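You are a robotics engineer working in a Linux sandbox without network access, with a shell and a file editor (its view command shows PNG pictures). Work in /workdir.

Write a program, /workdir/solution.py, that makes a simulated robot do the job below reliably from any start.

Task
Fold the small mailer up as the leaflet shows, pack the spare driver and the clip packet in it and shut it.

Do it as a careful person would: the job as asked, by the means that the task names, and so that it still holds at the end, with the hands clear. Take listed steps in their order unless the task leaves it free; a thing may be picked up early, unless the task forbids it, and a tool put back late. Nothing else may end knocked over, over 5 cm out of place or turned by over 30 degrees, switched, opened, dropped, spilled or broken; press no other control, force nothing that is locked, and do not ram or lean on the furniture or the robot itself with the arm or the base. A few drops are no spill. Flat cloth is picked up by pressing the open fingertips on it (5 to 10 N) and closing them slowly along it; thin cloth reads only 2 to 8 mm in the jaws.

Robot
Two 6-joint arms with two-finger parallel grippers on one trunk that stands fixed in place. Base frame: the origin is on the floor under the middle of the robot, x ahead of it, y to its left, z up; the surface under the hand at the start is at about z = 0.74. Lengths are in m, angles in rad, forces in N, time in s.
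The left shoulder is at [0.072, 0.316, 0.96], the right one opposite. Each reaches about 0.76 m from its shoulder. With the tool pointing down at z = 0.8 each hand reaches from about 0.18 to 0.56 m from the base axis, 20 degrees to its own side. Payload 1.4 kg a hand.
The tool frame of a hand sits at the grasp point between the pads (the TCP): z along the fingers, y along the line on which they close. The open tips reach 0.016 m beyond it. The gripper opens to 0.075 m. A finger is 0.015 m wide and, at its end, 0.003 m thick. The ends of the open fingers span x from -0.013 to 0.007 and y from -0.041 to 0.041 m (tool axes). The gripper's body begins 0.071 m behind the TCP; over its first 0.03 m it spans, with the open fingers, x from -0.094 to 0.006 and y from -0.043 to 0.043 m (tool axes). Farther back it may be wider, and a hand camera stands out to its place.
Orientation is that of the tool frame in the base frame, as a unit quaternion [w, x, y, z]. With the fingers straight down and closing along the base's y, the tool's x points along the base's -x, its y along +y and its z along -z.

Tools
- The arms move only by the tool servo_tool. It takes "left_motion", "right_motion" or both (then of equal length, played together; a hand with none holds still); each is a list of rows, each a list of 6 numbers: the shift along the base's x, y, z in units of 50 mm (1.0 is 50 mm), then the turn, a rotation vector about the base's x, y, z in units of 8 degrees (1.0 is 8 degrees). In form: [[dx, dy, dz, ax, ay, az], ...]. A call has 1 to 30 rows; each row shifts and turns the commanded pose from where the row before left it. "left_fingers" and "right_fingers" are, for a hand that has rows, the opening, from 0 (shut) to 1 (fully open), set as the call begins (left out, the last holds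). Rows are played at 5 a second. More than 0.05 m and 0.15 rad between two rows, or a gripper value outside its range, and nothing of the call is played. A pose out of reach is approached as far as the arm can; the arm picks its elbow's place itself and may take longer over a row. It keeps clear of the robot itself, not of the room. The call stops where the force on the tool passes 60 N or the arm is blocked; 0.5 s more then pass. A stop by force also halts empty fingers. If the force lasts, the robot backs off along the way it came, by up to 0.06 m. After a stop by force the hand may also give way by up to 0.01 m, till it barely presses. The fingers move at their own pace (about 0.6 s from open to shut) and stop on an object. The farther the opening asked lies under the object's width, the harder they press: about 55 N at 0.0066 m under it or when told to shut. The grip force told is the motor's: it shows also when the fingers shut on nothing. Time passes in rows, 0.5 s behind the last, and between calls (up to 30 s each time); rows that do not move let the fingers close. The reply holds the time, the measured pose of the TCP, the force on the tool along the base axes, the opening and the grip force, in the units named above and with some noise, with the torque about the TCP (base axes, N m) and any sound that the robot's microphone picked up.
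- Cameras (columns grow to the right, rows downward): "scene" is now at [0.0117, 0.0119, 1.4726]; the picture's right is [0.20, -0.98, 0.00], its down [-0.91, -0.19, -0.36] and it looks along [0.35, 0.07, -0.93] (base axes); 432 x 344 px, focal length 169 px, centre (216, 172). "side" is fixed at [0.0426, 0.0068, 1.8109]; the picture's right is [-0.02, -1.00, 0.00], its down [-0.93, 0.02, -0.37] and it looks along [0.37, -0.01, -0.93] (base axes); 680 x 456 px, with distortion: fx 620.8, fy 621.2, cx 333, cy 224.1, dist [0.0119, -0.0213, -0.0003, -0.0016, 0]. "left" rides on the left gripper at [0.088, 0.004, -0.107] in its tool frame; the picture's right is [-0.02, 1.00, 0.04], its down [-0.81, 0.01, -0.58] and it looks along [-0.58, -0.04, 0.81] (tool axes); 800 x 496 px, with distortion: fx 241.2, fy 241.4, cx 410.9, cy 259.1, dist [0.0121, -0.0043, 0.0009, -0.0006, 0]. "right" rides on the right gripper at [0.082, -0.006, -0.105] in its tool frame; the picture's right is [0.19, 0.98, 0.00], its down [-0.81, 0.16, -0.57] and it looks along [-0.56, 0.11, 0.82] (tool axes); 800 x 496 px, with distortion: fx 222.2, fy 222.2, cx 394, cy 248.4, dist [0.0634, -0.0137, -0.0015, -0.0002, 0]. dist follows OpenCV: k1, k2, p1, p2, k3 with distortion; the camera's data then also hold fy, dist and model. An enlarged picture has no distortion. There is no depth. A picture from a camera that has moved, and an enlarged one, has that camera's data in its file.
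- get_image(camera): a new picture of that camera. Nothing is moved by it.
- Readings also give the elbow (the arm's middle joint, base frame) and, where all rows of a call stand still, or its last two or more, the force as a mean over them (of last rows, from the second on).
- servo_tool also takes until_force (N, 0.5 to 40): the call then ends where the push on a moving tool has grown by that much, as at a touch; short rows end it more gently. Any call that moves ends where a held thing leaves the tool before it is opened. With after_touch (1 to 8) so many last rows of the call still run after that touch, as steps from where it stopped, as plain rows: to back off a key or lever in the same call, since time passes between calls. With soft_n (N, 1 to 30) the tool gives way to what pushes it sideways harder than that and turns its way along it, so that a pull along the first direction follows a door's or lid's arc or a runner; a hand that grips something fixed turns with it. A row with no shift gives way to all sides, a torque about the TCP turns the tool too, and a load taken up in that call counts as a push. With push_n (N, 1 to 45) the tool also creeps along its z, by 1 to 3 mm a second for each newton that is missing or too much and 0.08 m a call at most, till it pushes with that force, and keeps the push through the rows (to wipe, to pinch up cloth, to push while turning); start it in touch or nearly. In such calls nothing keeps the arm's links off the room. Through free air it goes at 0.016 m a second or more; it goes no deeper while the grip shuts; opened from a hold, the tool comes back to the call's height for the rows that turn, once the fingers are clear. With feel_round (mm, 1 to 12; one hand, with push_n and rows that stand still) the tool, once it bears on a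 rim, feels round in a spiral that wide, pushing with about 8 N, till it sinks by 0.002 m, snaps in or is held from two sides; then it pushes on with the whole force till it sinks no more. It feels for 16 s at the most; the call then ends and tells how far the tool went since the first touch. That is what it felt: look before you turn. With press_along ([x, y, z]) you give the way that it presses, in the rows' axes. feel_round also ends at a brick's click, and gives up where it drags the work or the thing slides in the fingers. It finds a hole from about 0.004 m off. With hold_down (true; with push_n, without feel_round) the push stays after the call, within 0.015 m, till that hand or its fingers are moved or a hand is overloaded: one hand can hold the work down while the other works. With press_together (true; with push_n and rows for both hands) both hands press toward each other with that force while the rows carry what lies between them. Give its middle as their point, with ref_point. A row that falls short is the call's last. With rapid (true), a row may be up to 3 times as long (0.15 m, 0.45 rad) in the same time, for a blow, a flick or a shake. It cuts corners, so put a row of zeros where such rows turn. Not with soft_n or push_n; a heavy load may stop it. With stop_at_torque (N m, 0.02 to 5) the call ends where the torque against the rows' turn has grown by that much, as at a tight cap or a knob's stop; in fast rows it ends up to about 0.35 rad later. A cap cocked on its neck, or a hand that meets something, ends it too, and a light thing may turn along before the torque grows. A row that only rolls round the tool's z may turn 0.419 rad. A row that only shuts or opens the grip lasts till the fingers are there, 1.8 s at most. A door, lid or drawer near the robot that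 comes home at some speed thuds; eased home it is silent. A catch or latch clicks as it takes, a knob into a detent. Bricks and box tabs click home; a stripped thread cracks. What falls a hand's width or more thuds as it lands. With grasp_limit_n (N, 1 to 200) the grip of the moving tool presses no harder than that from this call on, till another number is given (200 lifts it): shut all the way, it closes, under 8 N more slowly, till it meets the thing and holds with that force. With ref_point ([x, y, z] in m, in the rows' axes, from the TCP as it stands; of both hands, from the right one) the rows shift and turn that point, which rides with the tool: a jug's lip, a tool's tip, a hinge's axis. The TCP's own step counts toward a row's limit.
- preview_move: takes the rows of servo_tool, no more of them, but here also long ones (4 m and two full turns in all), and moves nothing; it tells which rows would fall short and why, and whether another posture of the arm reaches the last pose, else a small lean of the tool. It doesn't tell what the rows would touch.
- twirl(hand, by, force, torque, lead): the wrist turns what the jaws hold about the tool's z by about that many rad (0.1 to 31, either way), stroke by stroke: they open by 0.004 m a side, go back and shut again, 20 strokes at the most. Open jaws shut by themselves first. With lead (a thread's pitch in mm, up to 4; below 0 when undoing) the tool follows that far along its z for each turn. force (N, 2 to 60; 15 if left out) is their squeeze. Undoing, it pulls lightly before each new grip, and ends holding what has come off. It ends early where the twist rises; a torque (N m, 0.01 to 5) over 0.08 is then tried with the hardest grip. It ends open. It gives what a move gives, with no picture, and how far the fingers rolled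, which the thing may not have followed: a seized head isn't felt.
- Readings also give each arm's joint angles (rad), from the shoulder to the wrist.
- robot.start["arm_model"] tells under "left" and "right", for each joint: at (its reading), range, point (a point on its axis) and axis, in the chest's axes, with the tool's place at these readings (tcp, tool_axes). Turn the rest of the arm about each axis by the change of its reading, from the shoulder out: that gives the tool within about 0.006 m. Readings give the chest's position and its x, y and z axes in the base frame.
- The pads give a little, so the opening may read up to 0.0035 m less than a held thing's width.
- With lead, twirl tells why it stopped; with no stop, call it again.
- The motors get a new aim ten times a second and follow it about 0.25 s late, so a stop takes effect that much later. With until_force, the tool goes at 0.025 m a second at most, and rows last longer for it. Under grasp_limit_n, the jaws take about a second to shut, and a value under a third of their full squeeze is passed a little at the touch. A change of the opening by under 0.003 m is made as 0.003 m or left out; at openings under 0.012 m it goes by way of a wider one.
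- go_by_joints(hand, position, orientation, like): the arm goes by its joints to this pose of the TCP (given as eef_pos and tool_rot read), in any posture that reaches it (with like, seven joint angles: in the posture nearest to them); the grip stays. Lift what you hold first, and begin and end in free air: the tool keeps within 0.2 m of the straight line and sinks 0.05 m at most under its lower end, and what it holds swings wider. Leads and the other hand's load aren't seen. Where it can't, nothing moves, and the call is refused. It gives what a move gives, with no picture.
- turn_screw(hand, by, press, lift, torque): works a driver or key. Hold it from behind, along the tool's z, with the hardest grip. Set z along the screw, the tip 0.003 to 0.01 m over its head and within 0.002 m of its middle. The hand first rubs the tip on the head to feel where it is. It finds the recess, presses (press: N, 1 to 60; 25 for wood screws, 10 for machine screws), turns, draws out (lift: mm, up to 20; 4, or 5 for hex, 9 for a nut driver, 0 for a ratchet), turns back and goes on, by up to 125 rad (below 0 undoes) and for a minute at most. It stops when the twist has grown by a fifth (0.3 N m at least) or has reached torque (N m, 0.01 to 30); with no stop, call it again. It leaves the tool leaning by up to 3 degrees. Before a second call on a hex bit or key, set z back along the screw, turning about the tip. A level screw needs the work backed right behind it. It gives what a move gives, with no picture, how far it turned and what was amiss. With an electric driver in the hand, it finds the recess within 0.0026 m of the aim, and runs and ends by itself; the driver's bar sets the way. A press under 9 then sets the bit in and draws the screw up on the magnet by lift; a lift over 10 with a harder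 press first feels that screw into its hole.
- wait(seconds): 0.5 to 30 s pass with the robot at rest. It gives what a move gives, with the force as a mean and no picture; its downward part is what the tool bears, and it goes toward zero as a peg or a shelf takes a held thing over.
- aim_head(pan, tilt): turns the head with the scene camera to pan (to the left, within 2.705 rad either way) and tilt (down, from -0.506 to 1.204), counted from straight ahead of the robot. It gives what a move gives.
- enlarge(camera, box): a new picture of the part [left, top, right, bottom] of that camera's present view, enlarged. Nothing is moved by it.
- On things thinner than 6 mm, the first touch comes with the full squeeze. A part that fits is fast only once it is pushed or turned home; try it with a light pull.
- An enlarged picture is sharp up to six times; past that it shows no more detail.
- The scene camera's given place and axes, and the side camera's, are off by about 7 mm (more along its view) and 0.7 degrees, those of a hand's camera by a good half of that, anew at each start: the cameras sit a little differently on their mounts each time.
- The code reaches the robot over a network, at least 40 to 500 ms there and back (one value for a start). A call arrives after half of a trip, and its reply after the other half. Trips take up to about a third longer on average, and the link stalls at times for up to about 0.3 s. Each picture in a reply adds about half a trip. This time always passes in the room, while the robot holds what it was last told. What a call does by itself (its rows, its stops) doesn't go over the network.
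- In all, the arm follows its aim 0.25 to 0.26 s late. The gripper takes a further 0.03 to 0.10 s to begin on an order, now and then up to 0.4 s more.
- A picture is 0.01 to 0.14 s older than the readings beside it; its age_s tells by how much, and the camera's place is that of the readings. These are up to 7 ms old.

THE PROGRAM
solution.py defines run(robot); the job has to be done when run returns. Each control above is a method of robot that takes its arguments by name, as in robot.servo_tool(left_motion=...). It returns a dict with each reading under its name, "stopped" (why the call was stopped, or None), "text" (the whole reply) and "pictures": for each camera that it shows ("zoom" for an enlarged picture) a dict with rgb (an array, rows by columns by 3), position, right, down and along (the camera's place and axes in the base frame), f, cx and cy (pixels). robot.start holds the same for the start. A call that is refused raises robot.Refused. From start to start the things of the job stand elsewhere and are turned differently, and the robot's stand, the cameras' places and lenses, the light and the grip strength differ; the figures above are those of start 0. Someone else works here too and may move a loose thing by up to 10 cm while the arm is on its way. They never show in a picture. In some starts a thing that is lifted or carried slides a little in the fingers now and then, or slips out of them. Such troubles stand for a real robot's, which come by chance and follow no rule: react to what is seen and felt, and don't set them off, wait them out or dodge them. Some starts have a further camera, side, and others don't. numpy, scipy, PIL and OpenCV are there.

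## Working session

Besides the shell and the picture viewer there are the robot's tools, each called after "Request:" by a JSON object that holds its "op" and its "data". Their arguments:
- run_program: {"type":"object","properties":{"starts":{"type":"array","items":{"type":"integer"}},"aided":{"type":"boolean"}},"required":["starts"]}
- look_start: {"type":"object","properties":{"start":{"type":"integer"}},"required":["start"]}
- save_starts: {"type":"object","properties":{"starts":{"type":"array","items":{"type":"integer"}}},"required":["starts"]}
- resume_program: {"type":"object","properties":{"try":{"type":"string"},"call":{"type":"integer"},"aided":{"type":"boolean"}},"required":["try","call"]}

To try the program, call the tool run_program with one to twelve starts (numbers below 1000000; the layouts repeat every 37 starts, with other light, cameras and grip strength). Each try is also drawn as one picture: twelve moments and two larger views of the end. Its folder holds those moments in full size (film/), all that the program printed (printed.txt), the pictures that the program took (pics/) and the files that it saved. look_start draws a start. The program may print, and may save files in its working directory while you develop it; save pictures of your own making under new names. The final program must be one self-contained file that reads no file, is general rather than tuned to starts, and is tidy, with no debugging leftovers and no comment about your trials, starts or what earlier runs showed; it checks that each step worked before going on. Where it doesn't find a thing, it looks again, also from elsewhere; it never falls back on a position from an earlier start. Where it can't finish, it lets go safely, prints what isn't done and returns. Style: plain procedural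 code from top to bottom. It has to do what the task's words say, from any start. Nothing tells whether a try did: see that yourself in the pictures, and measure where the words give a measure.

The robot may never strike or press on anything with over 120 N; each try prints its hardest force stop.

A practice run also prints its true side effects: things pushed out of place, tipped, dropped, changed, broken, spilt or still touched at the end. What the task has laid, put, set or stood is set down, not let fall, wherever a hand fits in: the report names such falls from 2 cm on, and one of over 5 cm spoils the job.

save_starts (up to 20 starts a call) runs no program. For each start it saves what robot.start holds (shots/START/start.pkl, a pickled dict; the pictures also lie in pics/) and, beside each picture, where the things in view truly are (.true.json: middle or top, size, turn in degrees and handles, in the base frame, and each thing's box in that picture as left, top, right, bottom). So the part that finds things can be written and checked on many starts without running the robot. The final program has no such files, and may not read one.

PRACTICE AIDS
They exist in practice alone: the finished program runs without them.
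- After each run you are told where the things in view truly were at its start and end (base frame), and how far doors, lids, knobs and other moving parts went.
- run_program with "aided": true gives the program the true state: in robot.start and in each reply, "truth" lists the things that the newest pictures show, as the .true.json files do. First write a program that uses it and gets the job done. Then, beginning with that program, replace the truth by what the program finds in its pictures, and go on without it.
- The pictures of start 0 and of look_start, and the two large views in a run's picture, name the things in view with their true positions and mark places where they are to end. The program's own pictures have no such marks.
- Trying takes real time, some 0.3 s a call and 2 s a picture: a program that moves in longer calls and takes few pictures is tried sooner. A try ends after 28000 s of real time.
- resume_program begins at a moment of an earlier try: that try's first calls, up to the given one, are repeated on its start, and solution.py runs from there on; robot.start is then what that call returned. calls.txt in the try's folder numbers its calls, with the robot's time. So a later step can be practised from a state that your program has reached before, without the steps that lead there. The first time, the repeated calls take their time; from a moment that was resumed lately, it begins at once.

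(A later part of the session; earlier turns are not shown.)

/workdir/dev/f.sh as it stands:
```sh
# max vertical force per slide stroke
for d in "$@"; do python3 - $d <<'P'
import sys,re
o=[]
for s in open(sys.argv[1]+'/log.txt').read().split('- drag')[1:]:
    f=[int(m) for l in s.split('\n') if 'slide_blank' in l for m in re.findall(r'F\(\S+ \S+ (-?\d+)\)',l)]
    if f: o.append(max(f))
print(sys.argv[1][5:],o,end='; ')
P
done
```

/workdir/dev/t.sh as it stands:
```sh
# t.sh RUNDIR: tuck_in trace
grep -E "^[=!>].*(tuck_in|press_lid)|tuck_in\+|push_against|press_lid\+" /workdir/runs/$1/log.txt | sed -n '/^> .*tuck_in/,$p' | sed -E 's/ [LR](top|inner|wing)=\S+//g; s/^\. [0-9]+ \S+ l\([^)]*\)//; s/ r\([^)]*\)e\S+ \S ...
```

Request:
{"op": "run_program", "data": {"starts": [73,86,104,105,106,107,108,109], "aided": true}}

```text
start 73: the program ran to its end; ended at 1492 s after 643 calls; force stops 0; side effects: none; picture: runs/097_start73/film.png
truly, at the start (base frame, m): small mailer middle [0.525, 0.038, 0.743], turned 127.0 degrees; spare driver middle [0.521, 0.315, 0.75], turned -170.0 degrees; small mailer inside top [0.521, 0.036, 0.745], turned 127.0 degrees; clip packet middle [0.635, -0.21, 0.75], turned 171.0 degrees; small mailer right back ear middle [0.397, 0.076, 0.743], turned to 0.0 degrees (shut 90.0, open 0.0); small mailer right lid wing middle [0.338, 0.02, 0.743], turned to 0.0 degrees (shut 90.0, open 0.0); small mailer right inner wall middle [0.415, 0.183, 0.743], turned to 0.0 degrees (shut 90.0, open 0.0); small mailer right wall top middle [0.434, 0.158, 0.743], turned to -0.0 degrees (shut 90.0, open 0.0); small mailer right outer wall middle [0.454, 0.132, 0.743], turned to -0.0 degrees (shut 90.0, open 0.0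); small mailer lid middle [0.398, -0.058, 0.743], turned to -0.0 degrees (shut 90.0, open 0.0); small mailer back wall middle [0.46, -0.01, 0.743], turned to -0.0 degrees (shut 90.0, open 0.0); small mailer right front ear middle [0.523, 0.172, 0.743], turned to -0.0 degrees (shut 90.0, open 0.0); small mailer tuck flap middle [0.338, -0.103, 0.743], turned to -0.0 degrees (shut 90.0, open 0.0); small mailer front wall middle [0.589, 0.087, 0.743], turned to 0.0 degrees (shut 90.0, open 0.0); small mailer left lid wing middle [0.457, -0.136, 0.743], turned to 0.0 degrees (shut 90.0, open 0.0); small mailer left back ear middle [0.527, -0.095, 0.743], turned to 0.0 degrees (shut 90.0, open 0.0)
truly, at the end (base frame, m): small mailer middle [0.451, 0.006, 0.743], turned -89.0 degrees; spare driver middle [0.469, 0.0, 0.753], turned 89.0 degrees; small mailer inside top [0.455, 0.006, 0.745], turned -89.0 degrees; clip packet middle [0.464, 0.004, 0.77], turned -88.0 degrees; small mailer left wall top middle [0.45, 0.091, 0.802], turned to 83.0 degrees (shut 90.0, open 0.0); small mailer right wall top middle [0.452, -0.08, 0.802], turned to 88.2 degrees (shut 90.0, open 0.0); small mailer left front ear middle [0.42, 0.09, 0.771], turned to 89.4 degrees (shut 90.0, open 0.0); small mailer right front ear middle [0.423, -0.08, 0.771], turned to 89.4 degrees (shut 90.0, open 0.0); small mailer left outer wall middle [0.45, 0.094, 0.773], turned to 89.6 degrees (shut 90.0, open 0.0); small mailer right outer wall middle [0.452, -0.083, 0.773], turned to 89.5 degrees (shut 90.0, open 0.0); small mailer left inner wall middle [0.45, 0.087, 0.774], turned to 96.2 degrees (shut 90.0, open 0.0); small mailer left lid wing middle [0.451, 0.083, 0.778], turned to 89.0 degrees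 (shut 90.0, open 0.0); small mailer right inner wall middle [0.452, -0.076, 0.774], turned to 91.1 degrees (shut 90.0, open 0.0); small mailer right lid wing middle [0.453, -0.072, 0.778], turned to 89.0 degrees (shut 90.0, open 0.0); small mailer left back ear middle [0.478, 0.091, 0.771], turned to 89.5 degrees (shut 90.0, open 0.0); small mailer front wall middle [0.399, 0.005, 0.772], turned to 89.2 degrees (shut 90.0, open 0.0)
truly, parts that move: small mailer right back ear turns from 90 (shut) to 0 (open) degrees: 0 at the start, -33.5 to 145.5 on the way, 89.4 at the end; small mailer right lid wing turns from 90 (shut) to 0 (open) degrees: 0 at the start, -0.1 to 172 on the way, 89 at the end; small mailer right inner wall turns from 90 (shut) to 0 (open) degrees: 0 at the start, -0.4 to 111.5 on the way, 91.1 at the end; small mailer right wall top turns from 90 (shut) to 0 (open) degrees: -0 at the start, -0 to 99.1 on the way, 88.2 at the end; small mailer right outer wall turns from 90 (shut) to 0 (open) degrees: -0 at the start, -1.4 to 90.5 on the way, 89.5 at the end; small mailer lid turns from 90 (shut) to 0 (open) degrees: -0 at the start, -1.1 to 91.5 on the way, 91.5 at the end; small mailer back wall turns from 90 (shut) to 0 (open) degrees: -0 at the start, -0 to 150.5 on the way, 91.2 at the end; small mailer right front ear turns from 90 (shut) to 0 (open) degrees: -0 at the start, -54.7 to 158.6 on the way, 89.4 at the end

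start 86: the program ran to its end; ended at 1479 s after 664 calls; force stops 0; side effects: none; picture: runs/097_start86/film.png
truly, at the start (base frame, m): small mailer middle [0.486, -0.1, 0.735], turned -125.0 degrees; spare driver middle [0.507, 0.117, 0.743], turned -176.0 degrees; small mailer inside top [0.489, -0.102, 0.736], turned -125.0 degrees; clip packet middle [0.495, -0.42, 0.741], turned -133.0 degrees; small mailer right inner wall middle [0.381, -0.248, 0.735], turned to -0.0 degrees (shut 90.0, open 0.0); small mailer right wall top middle [0.399, -0.222, 0.735], turned to -0.0 degrees (shut 90.0, open 0.0)
truly, at the end (base frame, m): small mailer middle [0.403, 0.011, 0.735], turned -95.0 degrees; spare driver middle [0.418, 0.005, 0.746], turned 85.0 degrees; small mailer inside top [0.407, 0.011, 0.736], turned -95.0 degrees; clip packet middle [0.417, 0.011, 0.764], turned -95.0 degrees; small mailer left wall top middle [0.41, 0.096, 0.794], turned to 79.7 degrees (shut 90.0, open 0.0); small mailer right wall top middle [0.395, -0.074, 0.793], turned to 82.9 degrees (shut 90.0, open 0.0); small mailer left front ear middle [0.381, 0.098, 0.763], turned to 89.5 degrees (shut 90.0, open 0.0); small mailer left outer wall middle [0.411, 0.099, 0.764], turned to 89.6 degrees (shut 90.0, open 0.0); small mailer left inner wall middle [0.41, 0.092, 0.766], turned to 99.5 degrees (shut 90.0, open 0.0); small mailer left lid wing middle [0.411, 0.088, 0.769], turned to 89.0 degrees (shut 90.0, open 0.0); small mailer right outer wall middle [0.395, -0.077, 0.764], turned to 89.6 degrees (shut 90.0, open 0.0); small mailer right front ear middle [0.366, -0.071, 0.763], turned to 89.4 degrees (shut 90.0, open 0.0); small mailer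 right inner wall middle [0.395, -0.07, 0.766], turned to 96.3 degrees (shut 90.0, open 0.0); small mailer right lid wing middle [0.397, -0.066, 0.769], turned to 89.8 degrees (shut 90.0, open 0.0); small mailer left back ear middle [0.439, 0.093, 0.762], turned to 89.5 degrees (shut 90.0, open 0.0); small mailer right back ear middle [0.423, -0.076, 0.762], turned to 89.5 degrees (shut 90.0, open 0.0)
truly, parts that move: small mailer right inner wall turns from 90 (shut) to 0 (open) degrees: -0 at the start, -0.1 to 112.8 on the way, 96.3 at the end; small mailer right wall top turns from 90 (shut) to 0 (open) degrees: -0 at the start, -0 to 95.5 on the way, 82.9 at the end; small mailer right outer wall turns from 90 (shut) to 0 (open) degrees: -0 at the start, -0.5 to 90.5 on the way, 89.6 at the end; small mailer right back ear turns from 90 (shut) to 0 (open) degrees: 0 at the start, -68.5 to 135.9 on the way, 89.5 at the end; small mailer right front ear turns from 90 (shut) to 0 (open) degrees: -0 at the start, -55.9 to 153.8 on the way, 89.4 at the end; small mailer right lid wing turns from 90 (shut) to 0 (open) degrees: 0 at the start, -1 to 172 on the way, 89.8 at the end; small mailer back wall turns from 90 (shut) to 0 (open) degrees: -0 at the start, -0 to 159.4 on the way, 91.2 at the end; small mailer front wall turns from 90 (shut) to 0 (open) degrees: 0 at the start, -0.1 to 154.1 on the way, 89.3 at the end
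The mailer is not shut: the lid doesn't stay shut.

start 104: the program ran to its end; ended at 1207 s after 610 calls; force stops 0; side effects: none; picture: runs/097_start104/film.png
truly, at the start (base frame, m): small mailer middle [0.332, -0.027, 0.742], turned -72.0 degrees; spare driver middle [0.397, 0.271, 0.749], turned -4.0 degrees; small mailer inside top [0.335, -0.026, 0.743], turned -72.0 degrees; clip packet middle [0.438, -0.305, 0.749], turned 51.0 degrees; small mailer left back ear middle [0.375, 0.099, 0.742], turned to 0.0 degrees (shut 90.0, open 0.0); small mailer left inner wall middle [0.277, 0.146, 0.742], turned to -0.0 degrees (shut 90.0, open 0.0); small mailer left wall top middle [0.286, 0.116, 0.742], turned to -0.0 degrees (shut 90.0, open 0.0); small mailer left outer wall middle [0.296, 0.085, 0.742], turned to -0.0 degrees (shut 90.0, open 0.0); small mailer left lid wing middle [0.454, 0.115, 0.742], turned to 0.0 degrees (shut 90.0, open 0.0); small mailer back wall middle [0.408, -0.003, 0.742], turned to -0.0 degrees (shut 90.0, open 0.0); small mailer left front ear middle [0.224, 0.052, 0.742], turned to -0.0 degrees (shut 90.0, open 0.0); small mailer lid middle [0.484, 0.021, 0.742], turned to -0.0 degrees (shut 90.0, open 0.0); small mailer tuck flap middle [0.555, 0.044, 0.742], turned to -0.0 degrees (shut 90.0, open 0.0); small mailer front wall middle [0.255, -0.051, 0.742], turned to 0.0 degrees (shut 90.0, open 0.0); small mailer right back ear middle [0.439, -0.106, 0.742], turned to 0.0 degrees (shut 90.0, open 0.0); small mailer right lid wing middle [0.513, -0.072, 0.742], turned to 0.0 degrees (shut 90.0, open 0.0)
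truly, at the end (base frame, m): small mailer middle [0.419, -0.006, 0.742], turned -91.0 degrees; spare driver middle [0.433, -0.013, 0.752], turned 88.0 degrees; small mailer inside top [0.423, -0.006, 0.743], turned -91.0 degrees; clip packet middle [0.436, -0.003, 0.769], turned 90.0 degrees; small mailer right wall top middle [0.418, -0.091, 0.8], turned to 84.5 degrees (shut 90.0, open 0.0); small mailer left wall top middle [0.42, 0.079, 0.8], turned to 82.1 degrees (shut 90.0, open 0.0); small mailer right front ear middle [0.389, -0.091, 0.77], turned to 89.4 degrees (shut 90.0, open 0.0); small mailer right outer wall middle [0.418, -0.095, 0.771], turned to 89.5 degrees (shut 90.0, open 0.0); small mailer left front ear middle [0.391, 0.079, 0.77], turned to 89.4 degrees (shut 90.0, open 0.0); small mailer left outer wall middle [0.42, 0.082, 0.771], turned to 89.6 degrees (shut 90.0, open 0.0); small mailer right inner wall middle [0.418, -0.088, 0.772], turned to 94.8 degrees (shut 90.0, open 0.0); small mailer right lid wing middle [0.419, -0.084, 0.776], turned to 89.0 degrees (shut 90.0, open 0.0); small mailer left inner wall middle [0.42, 0.075, 0.772], turned to 97.1 degrees (shut 90.0, open 0.0); small mailer left lid wing middle [0.421, 0.071, 0.776], turned to 89.0 degrees (shut 90.0, open 0.0); small mailer right back ear middle [0.446, -0.092, 0.769], turned to 89.5 degrees (shut 90.0, open 0.0); small mailer left back ear middle [0.449, 0.079, 0.769], turned to 89.5 degrees (shut 90.0, open 0.0)
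truly, parts that move: small mailer left back ear turns from 90 (shut) to 0 (open) degrees: 0 at the start, -68.5 to 147.9 on the way, 89.5 at the end; small mailer left inner wall turns from 90 (shut) to 0 (open) degrees: -0 at the start, -0 to 109.9 on the way, 97.1 at the end; small mailer left wall top turns from 90 (shut) to 0 (open) degrees: -0 at the start, -0 to 99.2 on the way, 82.1 at the end; small mailer left outer wall turns from 90 (shut) to 0 (open) degrees: -0 at the start, -0.1 to 90.5 on the way, 89.6 at the end; small mailer left lid wing turns from 90 (shut) to 0 (open) degrees: 0 at the start, -6.4 to 172 on the way, 89 at the end; small mailer back wall turns from 90 (shut) to 0 (open) degrees: -0 at the start, -0 to 159.5 on the way, 91.2 at the end; small mailer left front ear turns from 90 (shut) to 0 (open) degrees: -0 at the start, -55.1 to 154.9 on the way, 89.4 at the end; small mailer lid turns from 90 (shut) to 0 (open) degrees: -0 at the start, -3.8 to 91.4 on the way, 91.4 at the end

start 105: the program ran to its end; ended at 1290 s after 593 calls; force stops 0; side effects: none; picture: runs/097_start105/film.png
truly, at the start (base frame, m): small mailer middle [0.442, -0.066, 0.747], turned -103.0 degrees; spare driver middle [0.383, 0.377, 0.754], turned -57.0 degrees; small mailer inside top [0.446, -0.067, 0.748], turned -103.0 degrees; clip packet middle [0.483, -0.384, 0.753], turned -95.0 degrees; small mailer left front ear middle [0.388, 0.056, 0.747], turned to -0.0 degrees (shut 90.0, open 0.0); small mailer right inner wall middle [0.402, -0.243, 0.747], turned to -0.0 degrees (shut 90.0, open 0.0); small mailer right wall top middle [0.409, -0.212, 0.747], turned to -0.0 degrees (shut 90.0, open 0.0); small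 mailer right front ear middle [0.341, -0.154, 0.747], turned to -0.0 degrees (shut 90.0, open 0.0); small mailer right outer wall middle [0.416, -0.181, 0.747], turned to -0.0 degrees (shut 90.0, open 0.0); small mailer left wall top middle [0.475, 0.08, 0.747], turned to -0.0 degrees (shut 90.0, open 0.0); small mailer left outer wall middle [0.468, 0.048, 0.747], turned to -0.0 degrees (shut 90.0, open 0.0); small mailer front wall middle [0.364, -0.049, 0.747], turned to 0.0 degrees (shut 90.0, open 0.0); small mailer left inner wall middle [0.481, 0.111, 0.747], turned to -0.0 degrees (shut 90.0, open 0.0); small mailer right back ear middle [0.496, -0.188, 0.747], turned to 0.0 degrees (shut 90.0, open 0.0); small mailer left back ear middle [0.542, 0.021, 0.747], turned to 0.0 degrees (shut 90.0, open 0.0); small mailer back wall middle [0.521, -0.084, 0.747], turned to -0.0 degrees (shut 90.0, open 0.0)
truly, at the end (base frame, m): small mailer middle [0.417, 0.001, 0.747], turned -91.0 degrees; spare driver middle [0.436, -0.003, 0.757], turned -92.0 degrees; small mailer inside top [0.421, 0.001, 0.748], turned -91.0 degrees; clip packet middle [0.432, 0.004, 0.773], turned 89.0 degrees; small mailer left wall top middle [0.418, 0.086, 0.805], turned to 81.3 degrees (shut 90.0, open 0.0); small mailer right wall top middle [0.416, -0.085, 0.805], turned to 84.5 degrees (shut 90.0, open 0.0); small mailer left front ear middle [0.389, 0.086, 0.775], turned to 89.4 degrees (shut 90.0, open 0.0); small mailer left outer wall middle [0.418, 0.089, 0.776], turned to 89.6 degrees (shut 90.0, open 0.0); small mailer right front ear middle [0.387, -0.084, 0.775], turned to 89.4 degrees (shut 90.0, open 0.0); small mailer right outer wall middle [0.416, -0.088, 0.776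], turned to 89.5 degrees (shut 90.0, open 0.0); small mailer left inner wall middle [0.418, 0.082, 0.778], turned to 97.9 degrees (shut 90.0, open 0.0); small mailer left lid wing middle [0.419, 0.078, 0.781], turned to 89.0 degrees (shut 90.0, open 0.0); small mailer right inner wall middle [0.416, -0.081, 0.777], turned to 94.7 degrees (shut 90.0, open 0.0); small mailer right lid wing middle [0.417, -0.077, 0.781], turned to 89.0 degrees (shut 90.0, open 0.0); small mailer left back ear middle [0.447, 0.085, 0.774], turned to 89.5 degrees (shut 90.0, open 0.0); small mailer right back ear middle [0.444, -0.085, 0.774], turned to 89.5 degrees (shut 90.0, open 0.0)
truly, parts that move: small mailer left front ear turns from 90 (shut) to 0 (open) degrees: -0 at the start, -51 to 152.1 on the way, 89.4 at the end; small mailer right inner wall turns from 90 (shut) to 0 (open) degrees: -0 at the start, -0 to 112.6 on the way, 94.7 at the end; small mailer right wall top turns from 90 (shut) to 0 (open) degrees: -0 at the start, -0 to 98.8 on the way, 84.5 at the end; small mailer right front ear turns from 90 (shut) to 0 (open) degrees: -0 at the start, -54.7 to 152 on the way, 89.4 at the end; small mailer right outer wall turns from 90 (shut) to 0 (open) degrees: -0 at the start, -0.1 to 90.4 on the way, 89.5 at the end; small mailer left wall top turns from 90 (shut) to 0 (open) degrees: -0 at the start, -0.1 to 99 on the way, 81.3 at the end; small mailer left outer wall turns from 90 (shut) to 0 (open) degrees: -0 at the start, -0.1 to 90.4 on the way, 89.6 at the end; small mailer front wall turns from 90 (shut) to 0 (open) degrees: 0 at the start, -0.1 to 153.7 on the way, 89.2 at the end

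start 106: the program ran to its end; ended at 1365 s after 602 calls; force stops 0; side effects: none; picture: runs/097_start106/film.png
truly, at the start (base frame, m): small mailer middle [0.373, -0.055, 0.74], turned -32.0 degrees; spare driver middle [0.244, 0.314, 0.748], turned 162.0 degrees; small mailer inside top [0.375, -0.051, 0.742], turned -32.0 degrees; clip packet middle [0.496, -0.361, 0.747], turned -90.0 degrees; small mailer left wall top middle [0.247, 0.025, 0.74], turned to -0.0 degrees (shut 90.0, open 0.0); small mailer left outer wall middle [0.274, 0.008, 0.74], turned to -0.0 degrees (shut 90.0, open 0.0); small mailer left inner wall middle [0.22, 0.042, 0.74], turned to -0.0 degrees (shut 90.0, open 0.0); small mailer left back ear middle [0.325, 0.069, 0.74], turned to 0.0 degrees (shut 90.0, open 0.0); small mailer left front ear middle [0.24, -0.064, 0.74], turned to -0.0 degrees (shut 90.0, open 0.0); small mailer left lid wing middle [0.376, 0.133, 0.74], turned to 0.0 degrees (shut 90.0, open 0.0); small mailer back wall middle [0.416, 0.013, 0.74], turned to -0.0 degrees (shut 90.0, open 0.0); small mailer front wall middle [0.33, -0.123, 0.74], turned to 0.0 degrees (shut 90.0, open 0.0); small mailer lid middle [0.458, 0.08, 0.74], turned to -0.0 degrees (shut 90.0, open 0.0); small mailer tuck flap middle [0.499, 0.143, 0.74], turned to -0.0 degrees (shut 90.0, open 0.0); small mailer right back ear middle [0.506, -0.046, 0.74], turned to 0.0 degrees (shut 90.0, open 0.0); small mailer right outer wall middle [0.472, -0.118, 0.74], turned to -0.0 degrees (shut 90.0, open 0.0)
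truly, at the end (base frame, m): small mailer middle [0.429, 0.007, 0.74], turned -92.0 degrees; spare driver middle [0.444, 0.001, 0.751], turned -95.0 degrees; small mailer inside top [0.433, 0.007, 0.742], turned -92.0 degrees; clip packet middle [0.442, 0.008, 0.769], turned 88.0 degrees; small mailer right wall top middle [0.426, -0.078, 0.799], turned to 82.5 degrees (shut 90.0, open 0.0); small mailer left wall top middle [0.432, 0.092, 0.799], turned to 80.7 degrees (shut 90.0, open 0.0); small mailer left front ear middle [0.403, 0.093, 0.768], turned to 89.4 degrees (shut 90.0, open 0.0); small mailer right front ear middle [0.397, -0.077, 0.768], turned to 89.4 degrees (shut 90.0, open 0.0); small mailer right outer wall middle [0.426, -0.081, 0.769], turned to 89.6 degrees (shut 90.0, open 0.0); small mailer left outer wall middle [0.432, 0.096, 0.769], turned to 89.6 degrees (shut 90.0, open 0.0); small mailer left inner wall middle [0.432, 0.089, 0.771], turned to 98.5 degrees (shut 90.0, open 0.0); small mailer right inner wall middle [0.427, -0.074, 0.771], turned to 96.7 degrees (shut 90.0, open 0.0); small mailer left lid wing middle [0.433, 0.085, 0.775], turned to 89.0 degrees (shut 90.0, open 0.0); small mailer right lid wing middle [0.428, -0.065, 0.775], turned to 103.2 degrees (shut 90.0, open 0.0); small mailer right back ear middle [0.455, -0.079, 0.767], turned to 89.5 degrees (shut 90.0, open 0.0); small mailer left back ear middle [0.46, 0.091, 0.767], turned to 89.5 degrees (shut 90.0, open 0.0)
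truly, parts that move: small mailer left wall top turns from 90 (shut) to 0 (open) degrees: -0 at the start, -0 to 98.7 on the way, 80.7 at the end; small mailer left outer wall turns from 90 (shut) to 0 (open) degrees: -0 at the start, -0.1 to 90.4 on the way, 89.6 at the end; small mailer left inner wall turns from 90 (shut) to 0 (open) degrees: -0 at the start, -0.1 to 110.8 on the way, 98.5 at the end; small mailer left back ear turns from 90 (shut) to 0 (open) degrees: 0 at the start, -69.1 to 150 on the way, 89.5 at the end; small mailer left front ear turns from 90 (shut) to 0 (open) degrees: -0 at the start, -56.1 to 153.5 on the way, 89.4 at the end; small mailer left lid wing turns from 90 (shut) to 0 (open) degrees: 0 at the start, -8.5 to 172 on the way, 89 at the end; small mailer back wall turns from 90 (shut) to 0 (open) degrees: -0 at the start, -0 to 159.6 on the way, 91.2 at the end; small mailer front wall turns from 90 (shut) to 0 (open) degrees: 0 at the start, 0 to 154.1 on the way, 89.3 at the end

start 107: the program ran to its end; ended at 1399 s after 587 calls; force stops 0; side effects: none; picture: runs/097_start107/film.png
truly, at the start (base frame, m): small mailer middle [0.463, -0.103, 0.751], turned 138.0 degrees; spare driver middle [0.517, -0.371, 0.759], turned -140.0 degrees; small mailer inside top [0.461, -0.106, 0.753], turned 138.0 degrees; clip packet middle [0.43, 0.157, 0.758], turned 5.0 degrees; small mailer right inner wall middle [0.329, 0.019, 0.751], turned to -0.0 degrees (shut 90.0, open 0.0); small mailer right wall top middle [0.353, -0.002, 0.751], turned to -0.0 degrees (shut 90.0, open 0.0); small mailer right outer wall middle [0.376, -0.024, 0.751], turned to -0.0 degrees (shut 90.0, open 0.0); small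 mailer right back ear middle [0.331, -0.089, 0.751], turned to 0.0 degrees (shut 90.0, open 0.0); small mailer right front ear middle [0.437, 0.028, 0.751], turned to -0.0 degrees (shut 90.0, open 0.0); small mailer right lid wing middle [0.283, -0.155, 0.751], turned to 0.0 degrees (shut 90.0, open 0.0); small mailer back wall middle [0.409, -0.163, 0.751], turned to -0.0 degrees (shut 90.0, open 0.0); small mailer front wall middle [0.517, -0.044, 0.751], turned to 0.0 degrees (shut 90.0, open 0.0); small mailer lid middle [0.356, -0.221, 0.751], turned to -0.0 degrees (shut 90.0, open 0.0); small mailer tuck flap middle [0.305, -0.276, 0.751], turned to -0.0 degrees (shut 90.0, open 0.0); small mailer left back ear middle [0.489, -0.234, 0.751], turned to 0.0 degrees (shut 90.0, open 0.0); small mailer left lid wing middle [0.428, -0.287, 0.751], turned to 0.0 degrees (shut 90.0, open 0.0)
truly, at the end (base frame, m): small mailer middle [0.408, 0.003, 0.751], turned -92.0 degrees; spare driver middle [0.424, 0.007, 0.762], turned -91.0 degrees; clip packet middle [0.424, -0.002, 0.779], turned -92.0 degrees; small mailer left wall top middle [0.411, 0.088, 0.81], turned to 84.7 degrees (shut 90.0, open 0.0); small mailer right wall top middle [0.405, -0.083, 0.81], turned to 82.4 degrees (shut 90.0, open 0.0); small mailer left front ear middle [0.382, 0.089, 0.779], turned to 89.4 degrees (shut 90.0, open 0.0); small mailer left outer wall middle [0.411, 0.091, 0.78], turned to 89.5 degrees (shut 90.0, open 0.0); small mailer right front ear middle [0.376, -0.081, 0.779], turned to 89.4 degrees (shut 90.0, open 0.0); small mailer left inner wall middle [0.411, 0.084, 0.782], turned to 94.5 degrees (shut 90.0, open 0.0); small mailer right outer wall middle [0.405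, -0.086, 0.78], turned to 89.6 degrees (shut 90.0, open 0.0); small mailer left lid wing middle [0.412, 0.08, 0.786], turned to 89.0 degrees (shut 90.0, open 0.0); small mailer right inner wall middle [0.405, -0.079, 0.782], turned to 96.8 degrees (shut 90.0, open 0.0); small mailer right lid wing middle [0.406, -0.075, 0.786], turned to 89.0 degrees (shut 90.0, open 0.0); small mailer left back ear middle [0.44, 0.087, 0.778], turned to 89.5 degrees (shut 90.0, open 0.0); small mailer right back ear middle [0.433, -0.084, 0.778], turned to 89.5 degrees (shut 90.0, open 0.0); small mailer lid middle [0.409, 0.002, 0.807], turned to 91.4 degrees (shut 90.0, open 0.0)
truly, parts that move: small mailer right inner wall turns from 90 (shut) to 0 (open) degrees: -0 at the start, -0.4 to 112.1 on the way, 96.8 at the end; small mailer right wall top turns from 90 (shut) to 0 (open) degrees: -0 at the start, -0 to 98.3 on the way, 82.4 at the end; small mailer right outer wall turns from 90 (shut) to 0 (open) degrees: -0 at the start, -0.1 to 90.5 on the way, 89.6 at the end; small mailer right back ear turns from 90 (shut) to 0 (open) degrees: 0 at the start, -71.9 to 151.9 on the way, 89.5 at the end; small mailer right front ear turns from 90 (shut) to 0 (open) degrees: -0 at the start, -57 to 152.9 on the way, 89.4 at the end; small mailer right lid wing turns from 90 (shut) to 0 (open) degrees: 0 at the start, -1.4 to 172 on the way, 89 at the end; small mailer back wall turns from 90 (shut) to 0 (open) degrees: -0 at the start, -0 to 159.5 on the way, 91.2 at the end; small mailer front wall turns from 90 (shut) to 0 (open) degrees: 0 at the start, 0 to 154.4 on the way, 89.2 at the end

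start 108: the program ran to its end; ended at 1376 s after 624 calls; force stops 0; side effects: none; picture: runs/097_start108/film.png
truly, at the start (base frame, m): small mailer middle [0.457, -0.079, 0.737], turned 38.0 degrees; spare driver middle [0.515, 0.268, 0.744], turned -76.0 degrees; small mailer inside top [0.454, -0.075, 0.738], turned 38.0 degrees; clip packet middle [0.361, -0.307, 0.743], turned -32.0 degrees; small mailer tuck flap middle [0.313, 0.107, 0.737], turned to -0.0 degrees (shut 90.0, open 0.0); small mailer left wall top middle [0.338, -0.17, 0.737], turned to -0.0 degrees (shut 90.0, open 0.0); small mailer left outer wall middle [0.364, -0.151, 0.737], turned to -0.0 degrees (shut 90.0, open 0.0); small mailer lid middle [0.359, 0.048, 0.737], turned to -0.0 degrees (shut 90.0, open 0.0); small mailer left inner wall middle [0.313, -0.19, 0.737], turned to -0.0 degrees (shut 90.0, open 0.0); small mailer left front ear middle [0.42, -0.207, 0.737], turned to -0.0 degrees (shut 90.0, open 0.0); small mailer left back ear middle [0.323, -0.082, 0.737], turned to 0.0 degrees (shut 90.0, open 0.0); small mailer left lid wing middle [0.281, -0.012, 0.737], turned to 0.0 degrees (shut 90.0, open 0.0); small mailer right lid wing middle [0.436, 0.108, 0.737], turned to 0.0 degrees (shut 90.0, open 0.0); small mailer back wall middle [0.407, -0.015, 0.737], turned to -0.0 degrees (shut 90.0, open 0.0); small mailer front wall middle [0.506, -0.142, 0.737], turned to 0.0 degrees (shut 90.0, open 0.0); small mailer right back ear middle [0.493, 0.05, 0.737], turned to 0.0 degrees (shut 90.0, open 0.0)
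truly, at the end (base frame, m): small mailer middle [0.424, 0.005, 0.737], turned -97.0 degrees; spare driver middle [0.436, -0.001, 0.747], turned 82.0 degrees; clip packet middle [0.435, 0.004, 0.764], turned -96.0 degrees; small mailer right wall top middle [0.413, -0.08, 0.795], turned to 85.5 degrees (shut 90.0, open 0.0); small mailer left wall top middle [0.434, 0.09, 0.795], turned to 88.1 degrees (shut 90.0, open 0.0); small mailer left front ear middle [0.405, 0.093, 0.765], turned to 89.4 degrees (shut 90.0, open 0.0); small mailer right outer wall middle [0.413, -0.083, 0.766], turned to 89.5 degrees (shut 90.0, open 0.0); small mailer right front ear middle [0.384, -0.076, 0.765], turned to 89.4 degrees (shut 90.0, open 0.0); small mailer left outer wall middle [0.434, 0.093, 0.766], turned to 89.5 degrees (shut 90.0, open 0.0); small mailer right inner wall middle [0.414, -0.076, 0.767], turned to 93.7 degrees (shut 90.0, open 0.0); small mailer right lid wing middle [0.415, -0.071, 0.772], turned to 91.1 degrees (shut 90.0, open 0.0); small mailer left inner wall middle [0.433, 0.086, 0.767], turned to 91.2 degrees (shut 90.0, open 0.0); small mailer left lid wing middle [0.434, 0.082, 0.772], turned to 89.5 degrees (shut 90.0, open 0.0); small mailer left back ear middle [0.462, 0.086, 0.764], turned to 89.5 degrees (shut 90.0, open 0.0); small mailer front wall middle [0.372, 0.011, 0.766], turned to 89.3 degrees (shut 90.0, open 0.0); small mailer tuck flap middle [0.375, 0.011, 0.765], turned to 88.1 degrees (shut 90.0, open 0.0)
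truly, parts that move: small mailer tuck flap turns from 90 (shut) to 0 (open) degrees: -0 at the start, -0 to 122.4 on the way, 88.1 at the end; small mailer left wall top turns from 90 (shut) to 0 (open) degrees: -0 at the start, -0 to 98.7 on the way, 88.1 at the end; small mailer left outer wall turns from 90 (shut) to 0 (open) degrees: -0 at the start, -0.1 to 90.4 on the way, 89.5 at the end; small mailer lid turns from 90 (shut) to 0 (open) degrees: -0 at the start, -1.6 to 91.5 on the way, 91.5 at the end; small mailer left inner wall turns from 90 (shut) to 0 (open) degrees: -0 at the start, -0 to 101.5 on the way, 91.2 at the end; small mailer left front ear turns from 90 (shut) to 0 (open) degrees: -0 at the start, -54.9 to 150.5 on the way, 89.4 at the end; small mailer left back ear turns from 90 (shut) to 0 (open) degrees: 0 at the start, -29.6 to 151.1 on the way, 89.5 at the end; small mailer left lid wing turns from 90 (shut) to 0 (open) degrees: 0 at the start, 0 to 172 on the way, 89.5 at the end

start 109: the program ran to its end; ended at 1174 s after 605 calls; force stops 0; side effects: none; picture: runs/097_start109/film.png
truly, at the start (base frame, m): small mailer middle [0.504, 0.011, 0.733], turned 109.0 degrees; spare driver middle [0.578, -0.269, 0.741], turned -138.0 degrees; small mailer inside top [0.501, 0.009, 0.734], turned 109.0 degrees; clip packet middle [0.379, 0.263, 0.739], turned -113.0 degrees; small mailer right lid wing middle [0.321, 0.051, 0.733], turned to 0.0 degrees (shut 90.0, open 0.0); small mailer right back ear middle [0.394, 0.086, 0.733], turned to 0.0 degrees (shut 90.0, open 0.0); small mailer tuck flap middle [0.283, -0.067, 0.733], turned to -0.0 degrees (shut 90.0, open 0.0); small mailer lid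 middle [0.354, -0.042, 0.733], turned to -0.0 degrees (shut 90.0, open 0.0); small mailer back wall middle [0.428, -0.016, 0.733], turned to -0.0 degrees (shut 90.0, open 0.0); small mailer right wall top middle [0.455, 0.152, 0.733], turned to -0.0 degrees (shut 90.0, open 0.0); small mailer right inner wall middle [0.445, 0.182, 0.733], turned to -0.0 degrees (shut 90.0, open 0.0); small mailer right outer wall middle [0.466, 0.122, 0.733], turned to -0.0 degrees (shut 90.0, open 0.0); small mailer left lid wing middle [0.386, -0.135, 0.733], turned to 0.0 degrees (shut 90.0, open 0.0); small mailer left back ear middle [0.465, -0.117, 0.733], turned to 0.0 degrees (shut 90.0, open 0.0); small mailer right front ear middle [0.544, 0.138, 0.733], turned to -0.0 degrees (shut 90.0, open 0.0); small mailer front wall middle [0.58, 0.037, 0.733], turned to 0.0 degrees (shut 90.0, open 0.0)
truly, at the end (base frame, m): small mailer middle [0.414, -0.003, 0.733], turned -90.0 degrees; spare driver middle [0.428, 0.0, 0.744], turned -89.0 degrees; small mailer inside top [0.418, -0.003, 0.734], turned -90.0 degrees; clip packet middle [0.429, -0.006, 0.761], turned 90.0 degrees; small mailer right wall top middle [0.415, -0.088, 0.791], turned to 80.4 degrees (shut 90.0, open 0.0); small mailer left wall top middle [0.414, 0.083, 0.791], turned to 83.4 degrees (shut 90.0, open 0.0); small mailer right front ear middle [0.385, -0.088, 0.761], turned to 89.4 degrees (shut 90.0, open 0.0); small mailer left front ear middle [0.384, 0.082, 0.761], turned to 89.4 degrees (shut 90.0, open 0.0); small mailer right outer wall middle [0.415, -0.091, 0.762], turned to 89.6 degrees (shut 90.0, open 0.0); small mailer left outer wall middle [0.414, 0.086, 0.762], turned to 89.6 degrees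 (shut 90.0, open 0.0); small mailer right inner wall middle [0.415, -0.084, 0.764], turned to 98.8 degrees (shut 90.0, open 0.0); small mailer left inner wall middle [0.414, 0.079, 0.763], turned to 95.9 degrees (shut 90.0, open 0.0); small mailer right lid wing middle [0.415, -0.08, 0.767], turned to 89.0 degrees (shut 90.0, open 0.0); small mailer left lid wing middle [0.415, 0.075, 0.767], turned to 89.0 degrees (shut 90.0, open 0.0); small mailer left back ear middle [0.442, 0.083, 0.76], turned to 89.5 degrees (shut 90.0, open 0.0); small mailer lid middle [0.414, -0.003, 0.788], turned to 91.4 degrees (shut 90.0, open 0.0)
truly, parts that move: small mailer right lid wing turns from 90 (shut) to 0 (open) degrees: 0 at the start, -1.1 to 172 on the way, 89 at the end; small mailer right back ear turns from 90 (shut) to 0 (open) degrees: 0 at the start, -69 to 146.8 on the way, 89.5 at the end; small mailer tuck flap turns from 90 (shut) to 0 (open) degrees: -0 at the start, -0 to 118.3 on the way, 88.2 at the end; small mailer lid turns from 90 (shut) to 0 (open) degrees: -0 at the start, -8.2 to 91.4 on the way, 91.4 at the end; small mailer back wall turns from 90 (shut) to 0 (open) degrees: -0 at the start, -0 to 159.6 on the way, 91.3 at the end; small mailer right wall top turns from 90 (shut) to 0 (open) degrees: -0 at the start, -0 to 97.8 on the way, 80.4 at the end; small mailer right inner wall turns from 90 (shut) to 0 (open) degrees: -0 at the start, -0.1 to 113.1 on the way, 98.8 at the end; small mailer right outer wall turns from 90 (shut) to 0 (open) degrees: -0 at the start, -0.8 to 90.5 on the way, 89.6 at the end
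```

```bash
cd /workdir; bash dev/b.sh 97 73 86 104 105 106 107 108 109; bash dev/f.sh runs/097*; echo; grep -E "^= .*(tuck|wing|press)" runs/097_start86/log.txt | cut -c1-120; bash dev/t.sh 097_start86 | cut -c1-1500
```

```text
[73] 4 strokes; e370,-0.05|220 fold_back_wall moved(-0 -15 2) back=87 Lbe=-26/-15 Rbe=-16|CUT 490 <lambda> the jaws are empty|643 tuck_in lid=92 tuck=88 Lwing=70/89 # end 643 t=1491 real 1347 cpu 105
[86] 3 strokes; e350,0.17|587 tuck_in moved(-0 -3 -0) lid=54/91 tuck=94/88 Lwing=103/89 Rwing=112/90|AGAIN(tuck_in)|610 tuck_in moved(-1 -8 -2) lid=53/92 Lwing=111/89 Rwing=117/90|AGAIN(tuck_in)|633 tuck_in moved(-1 -11 -2) lid=53/92 Lwing=102/89 Rwing=116/90|AGAIN(tuck_in)|656 tuck_in moved(-1 -14 -2) lid=53/92 tuck=93/88 Lwing=105/89 Rwing=70/90| # end 664 t=1479 real 1354 cpu 112
[104] 3 strokes; e204,-0.16|CUT 65 <lambda> the jaws are empty|225 start_front_wall moved(-0 -1 -0) front=21/14 back=82 Rbe=-22/-35|610 tuck_in lid=92 tuck=88 Lwing=90 Rwing=91 # end 610 t=1207 real 1151 cpu 100
[105] 5 strokes; e266,-0.07|593 tuck_in lid=91 tuck=88 Lwing=89 Rwing=90 # end 593 t=1290 real 1217 cpu 96
[106] 2 strokes; e192,-0.04|AGAIN(186 start_front_wall back=80 Rbe=-28/-38)|AGAIN(310 fold_ears back=74 Rfe=88 Rbe=77)|602 tuck_in lid=92 tuck=88 Lwing=89 Rwing=90/103 # end 602 t=1365 real 1307 cpu 105
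[107] 3 strokes; e268,-0.14|587 tuck_in moved(-2 -8 -1) lid=92 tuck=88 Lwing=90 # end 587 t=1398 real 1320 cpu 98
[108] 3 strokes; e260,0.04|AGAIN(332 fold_ears back=71/68 Rfe=92 Rbe=77)|624 tuck_in moved(-1 -7 -3) lid=92 tuck=81/88 Rwing=88/91 # end 624 t=1375 real 1311 cpu 100
[109] 3 strokes; e328,-0.09|605 tuck_in moved(0 -5 -1) lid=91 tuck=88 Lwing=88 # end 605 t=1174 real 1135 cpu 98
097_start104 [6, 12, 6]; 097_start105 [7, 4, 10, 5, 6]; 097_start106 [7, 6]; 097_start107 [7, 7, 7]; 097_start108 [7, 6, 6]; 097_start109 [5, 6, 7]; 097_start73 [5, 6, 7, 6]; 097_start86 [6, 6, 5]; 
= 149 start_tuck moved(1 1 0) tuck=21/18
= 186 fold_back_wall moved(-0 -0 0) back=96 tuck=16 Lbe=-31/-36 Rbe=-36
= 492 fold_tuck moved(-3 -2 0) tuck=67
= 536 fold_wings moved(-3 3 0) lid=24 tuck=64/67 Lwing=102 Rwing=103
= 549 square_wing moved(0 0 0) tuck=62/67 Rwing=86
= 562 square_wing moved(-0 0 0) tuck=61/67 Lwing=85 Rwing=89
= 587 tuck_in moved(-0 -3 -0) lid=54/91 tuck=94/88 Lwing=103/89 Rwing=112/90
= 610 tuck_in moved(-1 -8 -2) lid=53/92 Lwing=111/89 Rwing=117/90
= 633 tuck_in moved(-1 -11 -2) lid=53/92 Lwing=102/89 Rwing=116/90
= 656 tuck_in moved(-1 -14 -2) lid=53/92 tuck=93/88 Lwing=105/89 Rwing=70/90
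> 562 tuck_in  |. 564 tuck_in+23|e(-1 -2 2) g75.0|e(-2 -1 -0) g75.0|e(-3 -3 -3) g75.0 lid=32 tuck=81|e(-4 3 1) g75.0 tuck=101|e(-3 7 5) g75.0 lid=35 tuck=120|e(-0 0 0) g65.1 tuck=114|e(1 3 1) g55.2 tuck=116|e(2 3 1) g46.5|e(2 4 2) g40.5|e(0 11 17) g31.7 lid=56 tuck=124|e(1 7 10) g31.7 lid=62 tuck=120|e(1 4 4) g32.0 lid=68 tuck=117|e(-0 -1 -2) g31.7 lid=74 tuck=110|e(-3 1 -3) g38.9 tuck=101|e(-5 2 -3) g49.9|e(-6 5 -5) g75.0 box(0 -2 -1 0) lid=76|e(-6 7 1) g75.0 box(0 -2 -1 0) lid=91 tuck=88|. 583 tuck_in+44 box(0 -2 -1 0)|e(-3 1 -2) g75.0 box(0 -2 -1 0)|= 587 tuck_in moved(-0 -3 -0) lid=54/91 tuck=94/88
> 587 tuck_in  1|. 589 tuck_in+23|e(-2 -1 2) g75.0|e(1 14 2) g75.0 box(-1 -4 -1 0)|e(-4 6 -4) g75.0 box(-1 -4 -1 0)|e(-2 3 -6) g75.0 box(-1 -4 -1 0)|e(3 5 -1) g75.0 box(-1 -4 -1 0)|e(-0 5 -1) g64.9 box(-1 -4 -1 0)|e(-0 3 -1) g55.0 box(-1 -4 -1 0)|e(-0 4 -1) g46.0 box(-1 -4 -1 0)|e(-1 3 -1) g39.8 box(-1 -4 -1 0)|e(-6 11 2) g29.9 box(-1 -7 -2 0)|e(-9 -0 -6) g29.9 box(-1 -7 -2 0)|e(-7 -4 -7) g38.9 box(-1 -7 -2 0)|e(-7 -2 -6) g49.9 box(-1 -7 -2 0)|e(-9 -3 -12) g75.0 box(-1 -7 -2 0)|e(-9 -2 1) g74.7 box(-1 -7 -2 0)|. 606 tuck_in+44 box(-0 -7 -2 0)|e(-1 -1 -3) g75.0 box(-1 -7 -2 0)|= 610 tuck_in moved(-1 -8 -2) lid=53/92
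> 610 tuck_in  2|. 612 tuck_in+23|e(-2 -2 2) g75.0|e(-1 14 2) g75.0 box(-1 -3 -1 0)|e(-2 4 -3) g75.0 box(-1 -4 -1 0)|e(-1 3 -5) g75.0 box(-1 -3 -1 0)|e(-0 4 -4) g75.0 box(-1 -3 -1 0)|e(0 5 -1) g64.9 box(-1 -3 -1 0)|e(1 4 -0) g55.0 box(-1 -3 -1 0)|e(2 4 -1) g46.0 box(-1 -3 -1 0)|e(2 3 -0) g39.8 box(-1 -3 -1 0)|e(-6 15 6) g29.9 box(-1 -10 -2 0)|e(-10 -0 -6) g29.9 box(-1 -10 -2 0)|e(-9 -5 -7) g38.9 box(-1 -10 -2 0)|e(-6 -2 -7) g49.9 box(-1 -10 -2 0)|e(-9 -3 -11) g75.0 box(-1 -10 -2 0)|e(-10 -2 1) g74.7 box(-1 -10 -2 0)|. 629 tuck_in+44 box(-1 -10 -2 0)|e(-2 -1 -2) g75.0 box(-1 -10 -2 0)|= 633 tuck_in moved(-1 -11 -2) lid=53/92
> 633 tuck_in  3|. 635 tuck_in+23|e(-1 -2 2) g75.0|e(0 13 1) g75.0 box(-1 -3 -1 0)|e(-2 6 -4) g75.0 box(-1 -3 -1 0)|e(-2 3 -3) g75.0 box(-1 -3 -1 0)|e(1 4 -3) g75.0 box(-1 -3 -1 0)|e(-1 3 0) g64.9 box(-1 -4 -1 0)|e(-0 3 -1) g55.0 box(-1 -4 -1 0)|e(-0 3 -1) g46.0 box(-1 -4 -1 0)|e(0 3 0) g39.8 box(-1 -4 -1 0)|e(-6 17 8) g29.9 box(-1 -13 -2 0)|e(-11 -2 -7) g29.9 box(-1 -13 -2 0)|e(-9 -5 -6) g38.9 box(-1 -13 -2 0)|e(-7 -3 -5) g49.9 box(-1 -13 -2 0)|e(-9 -4 -10) g75.0 box(-1 -13 -2 0)|e(-10 -1 1) g74.7 box(-1 -13 -2 0)|. 652 tuck_in+44 box(-1 -13 -2 0)|e(-2 -0 -2) g75.0 box(-1 -13 -2 0)|= 656 tuck_in moved(-1 -14 -2) lid=53/92 tuck=93/88|
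```

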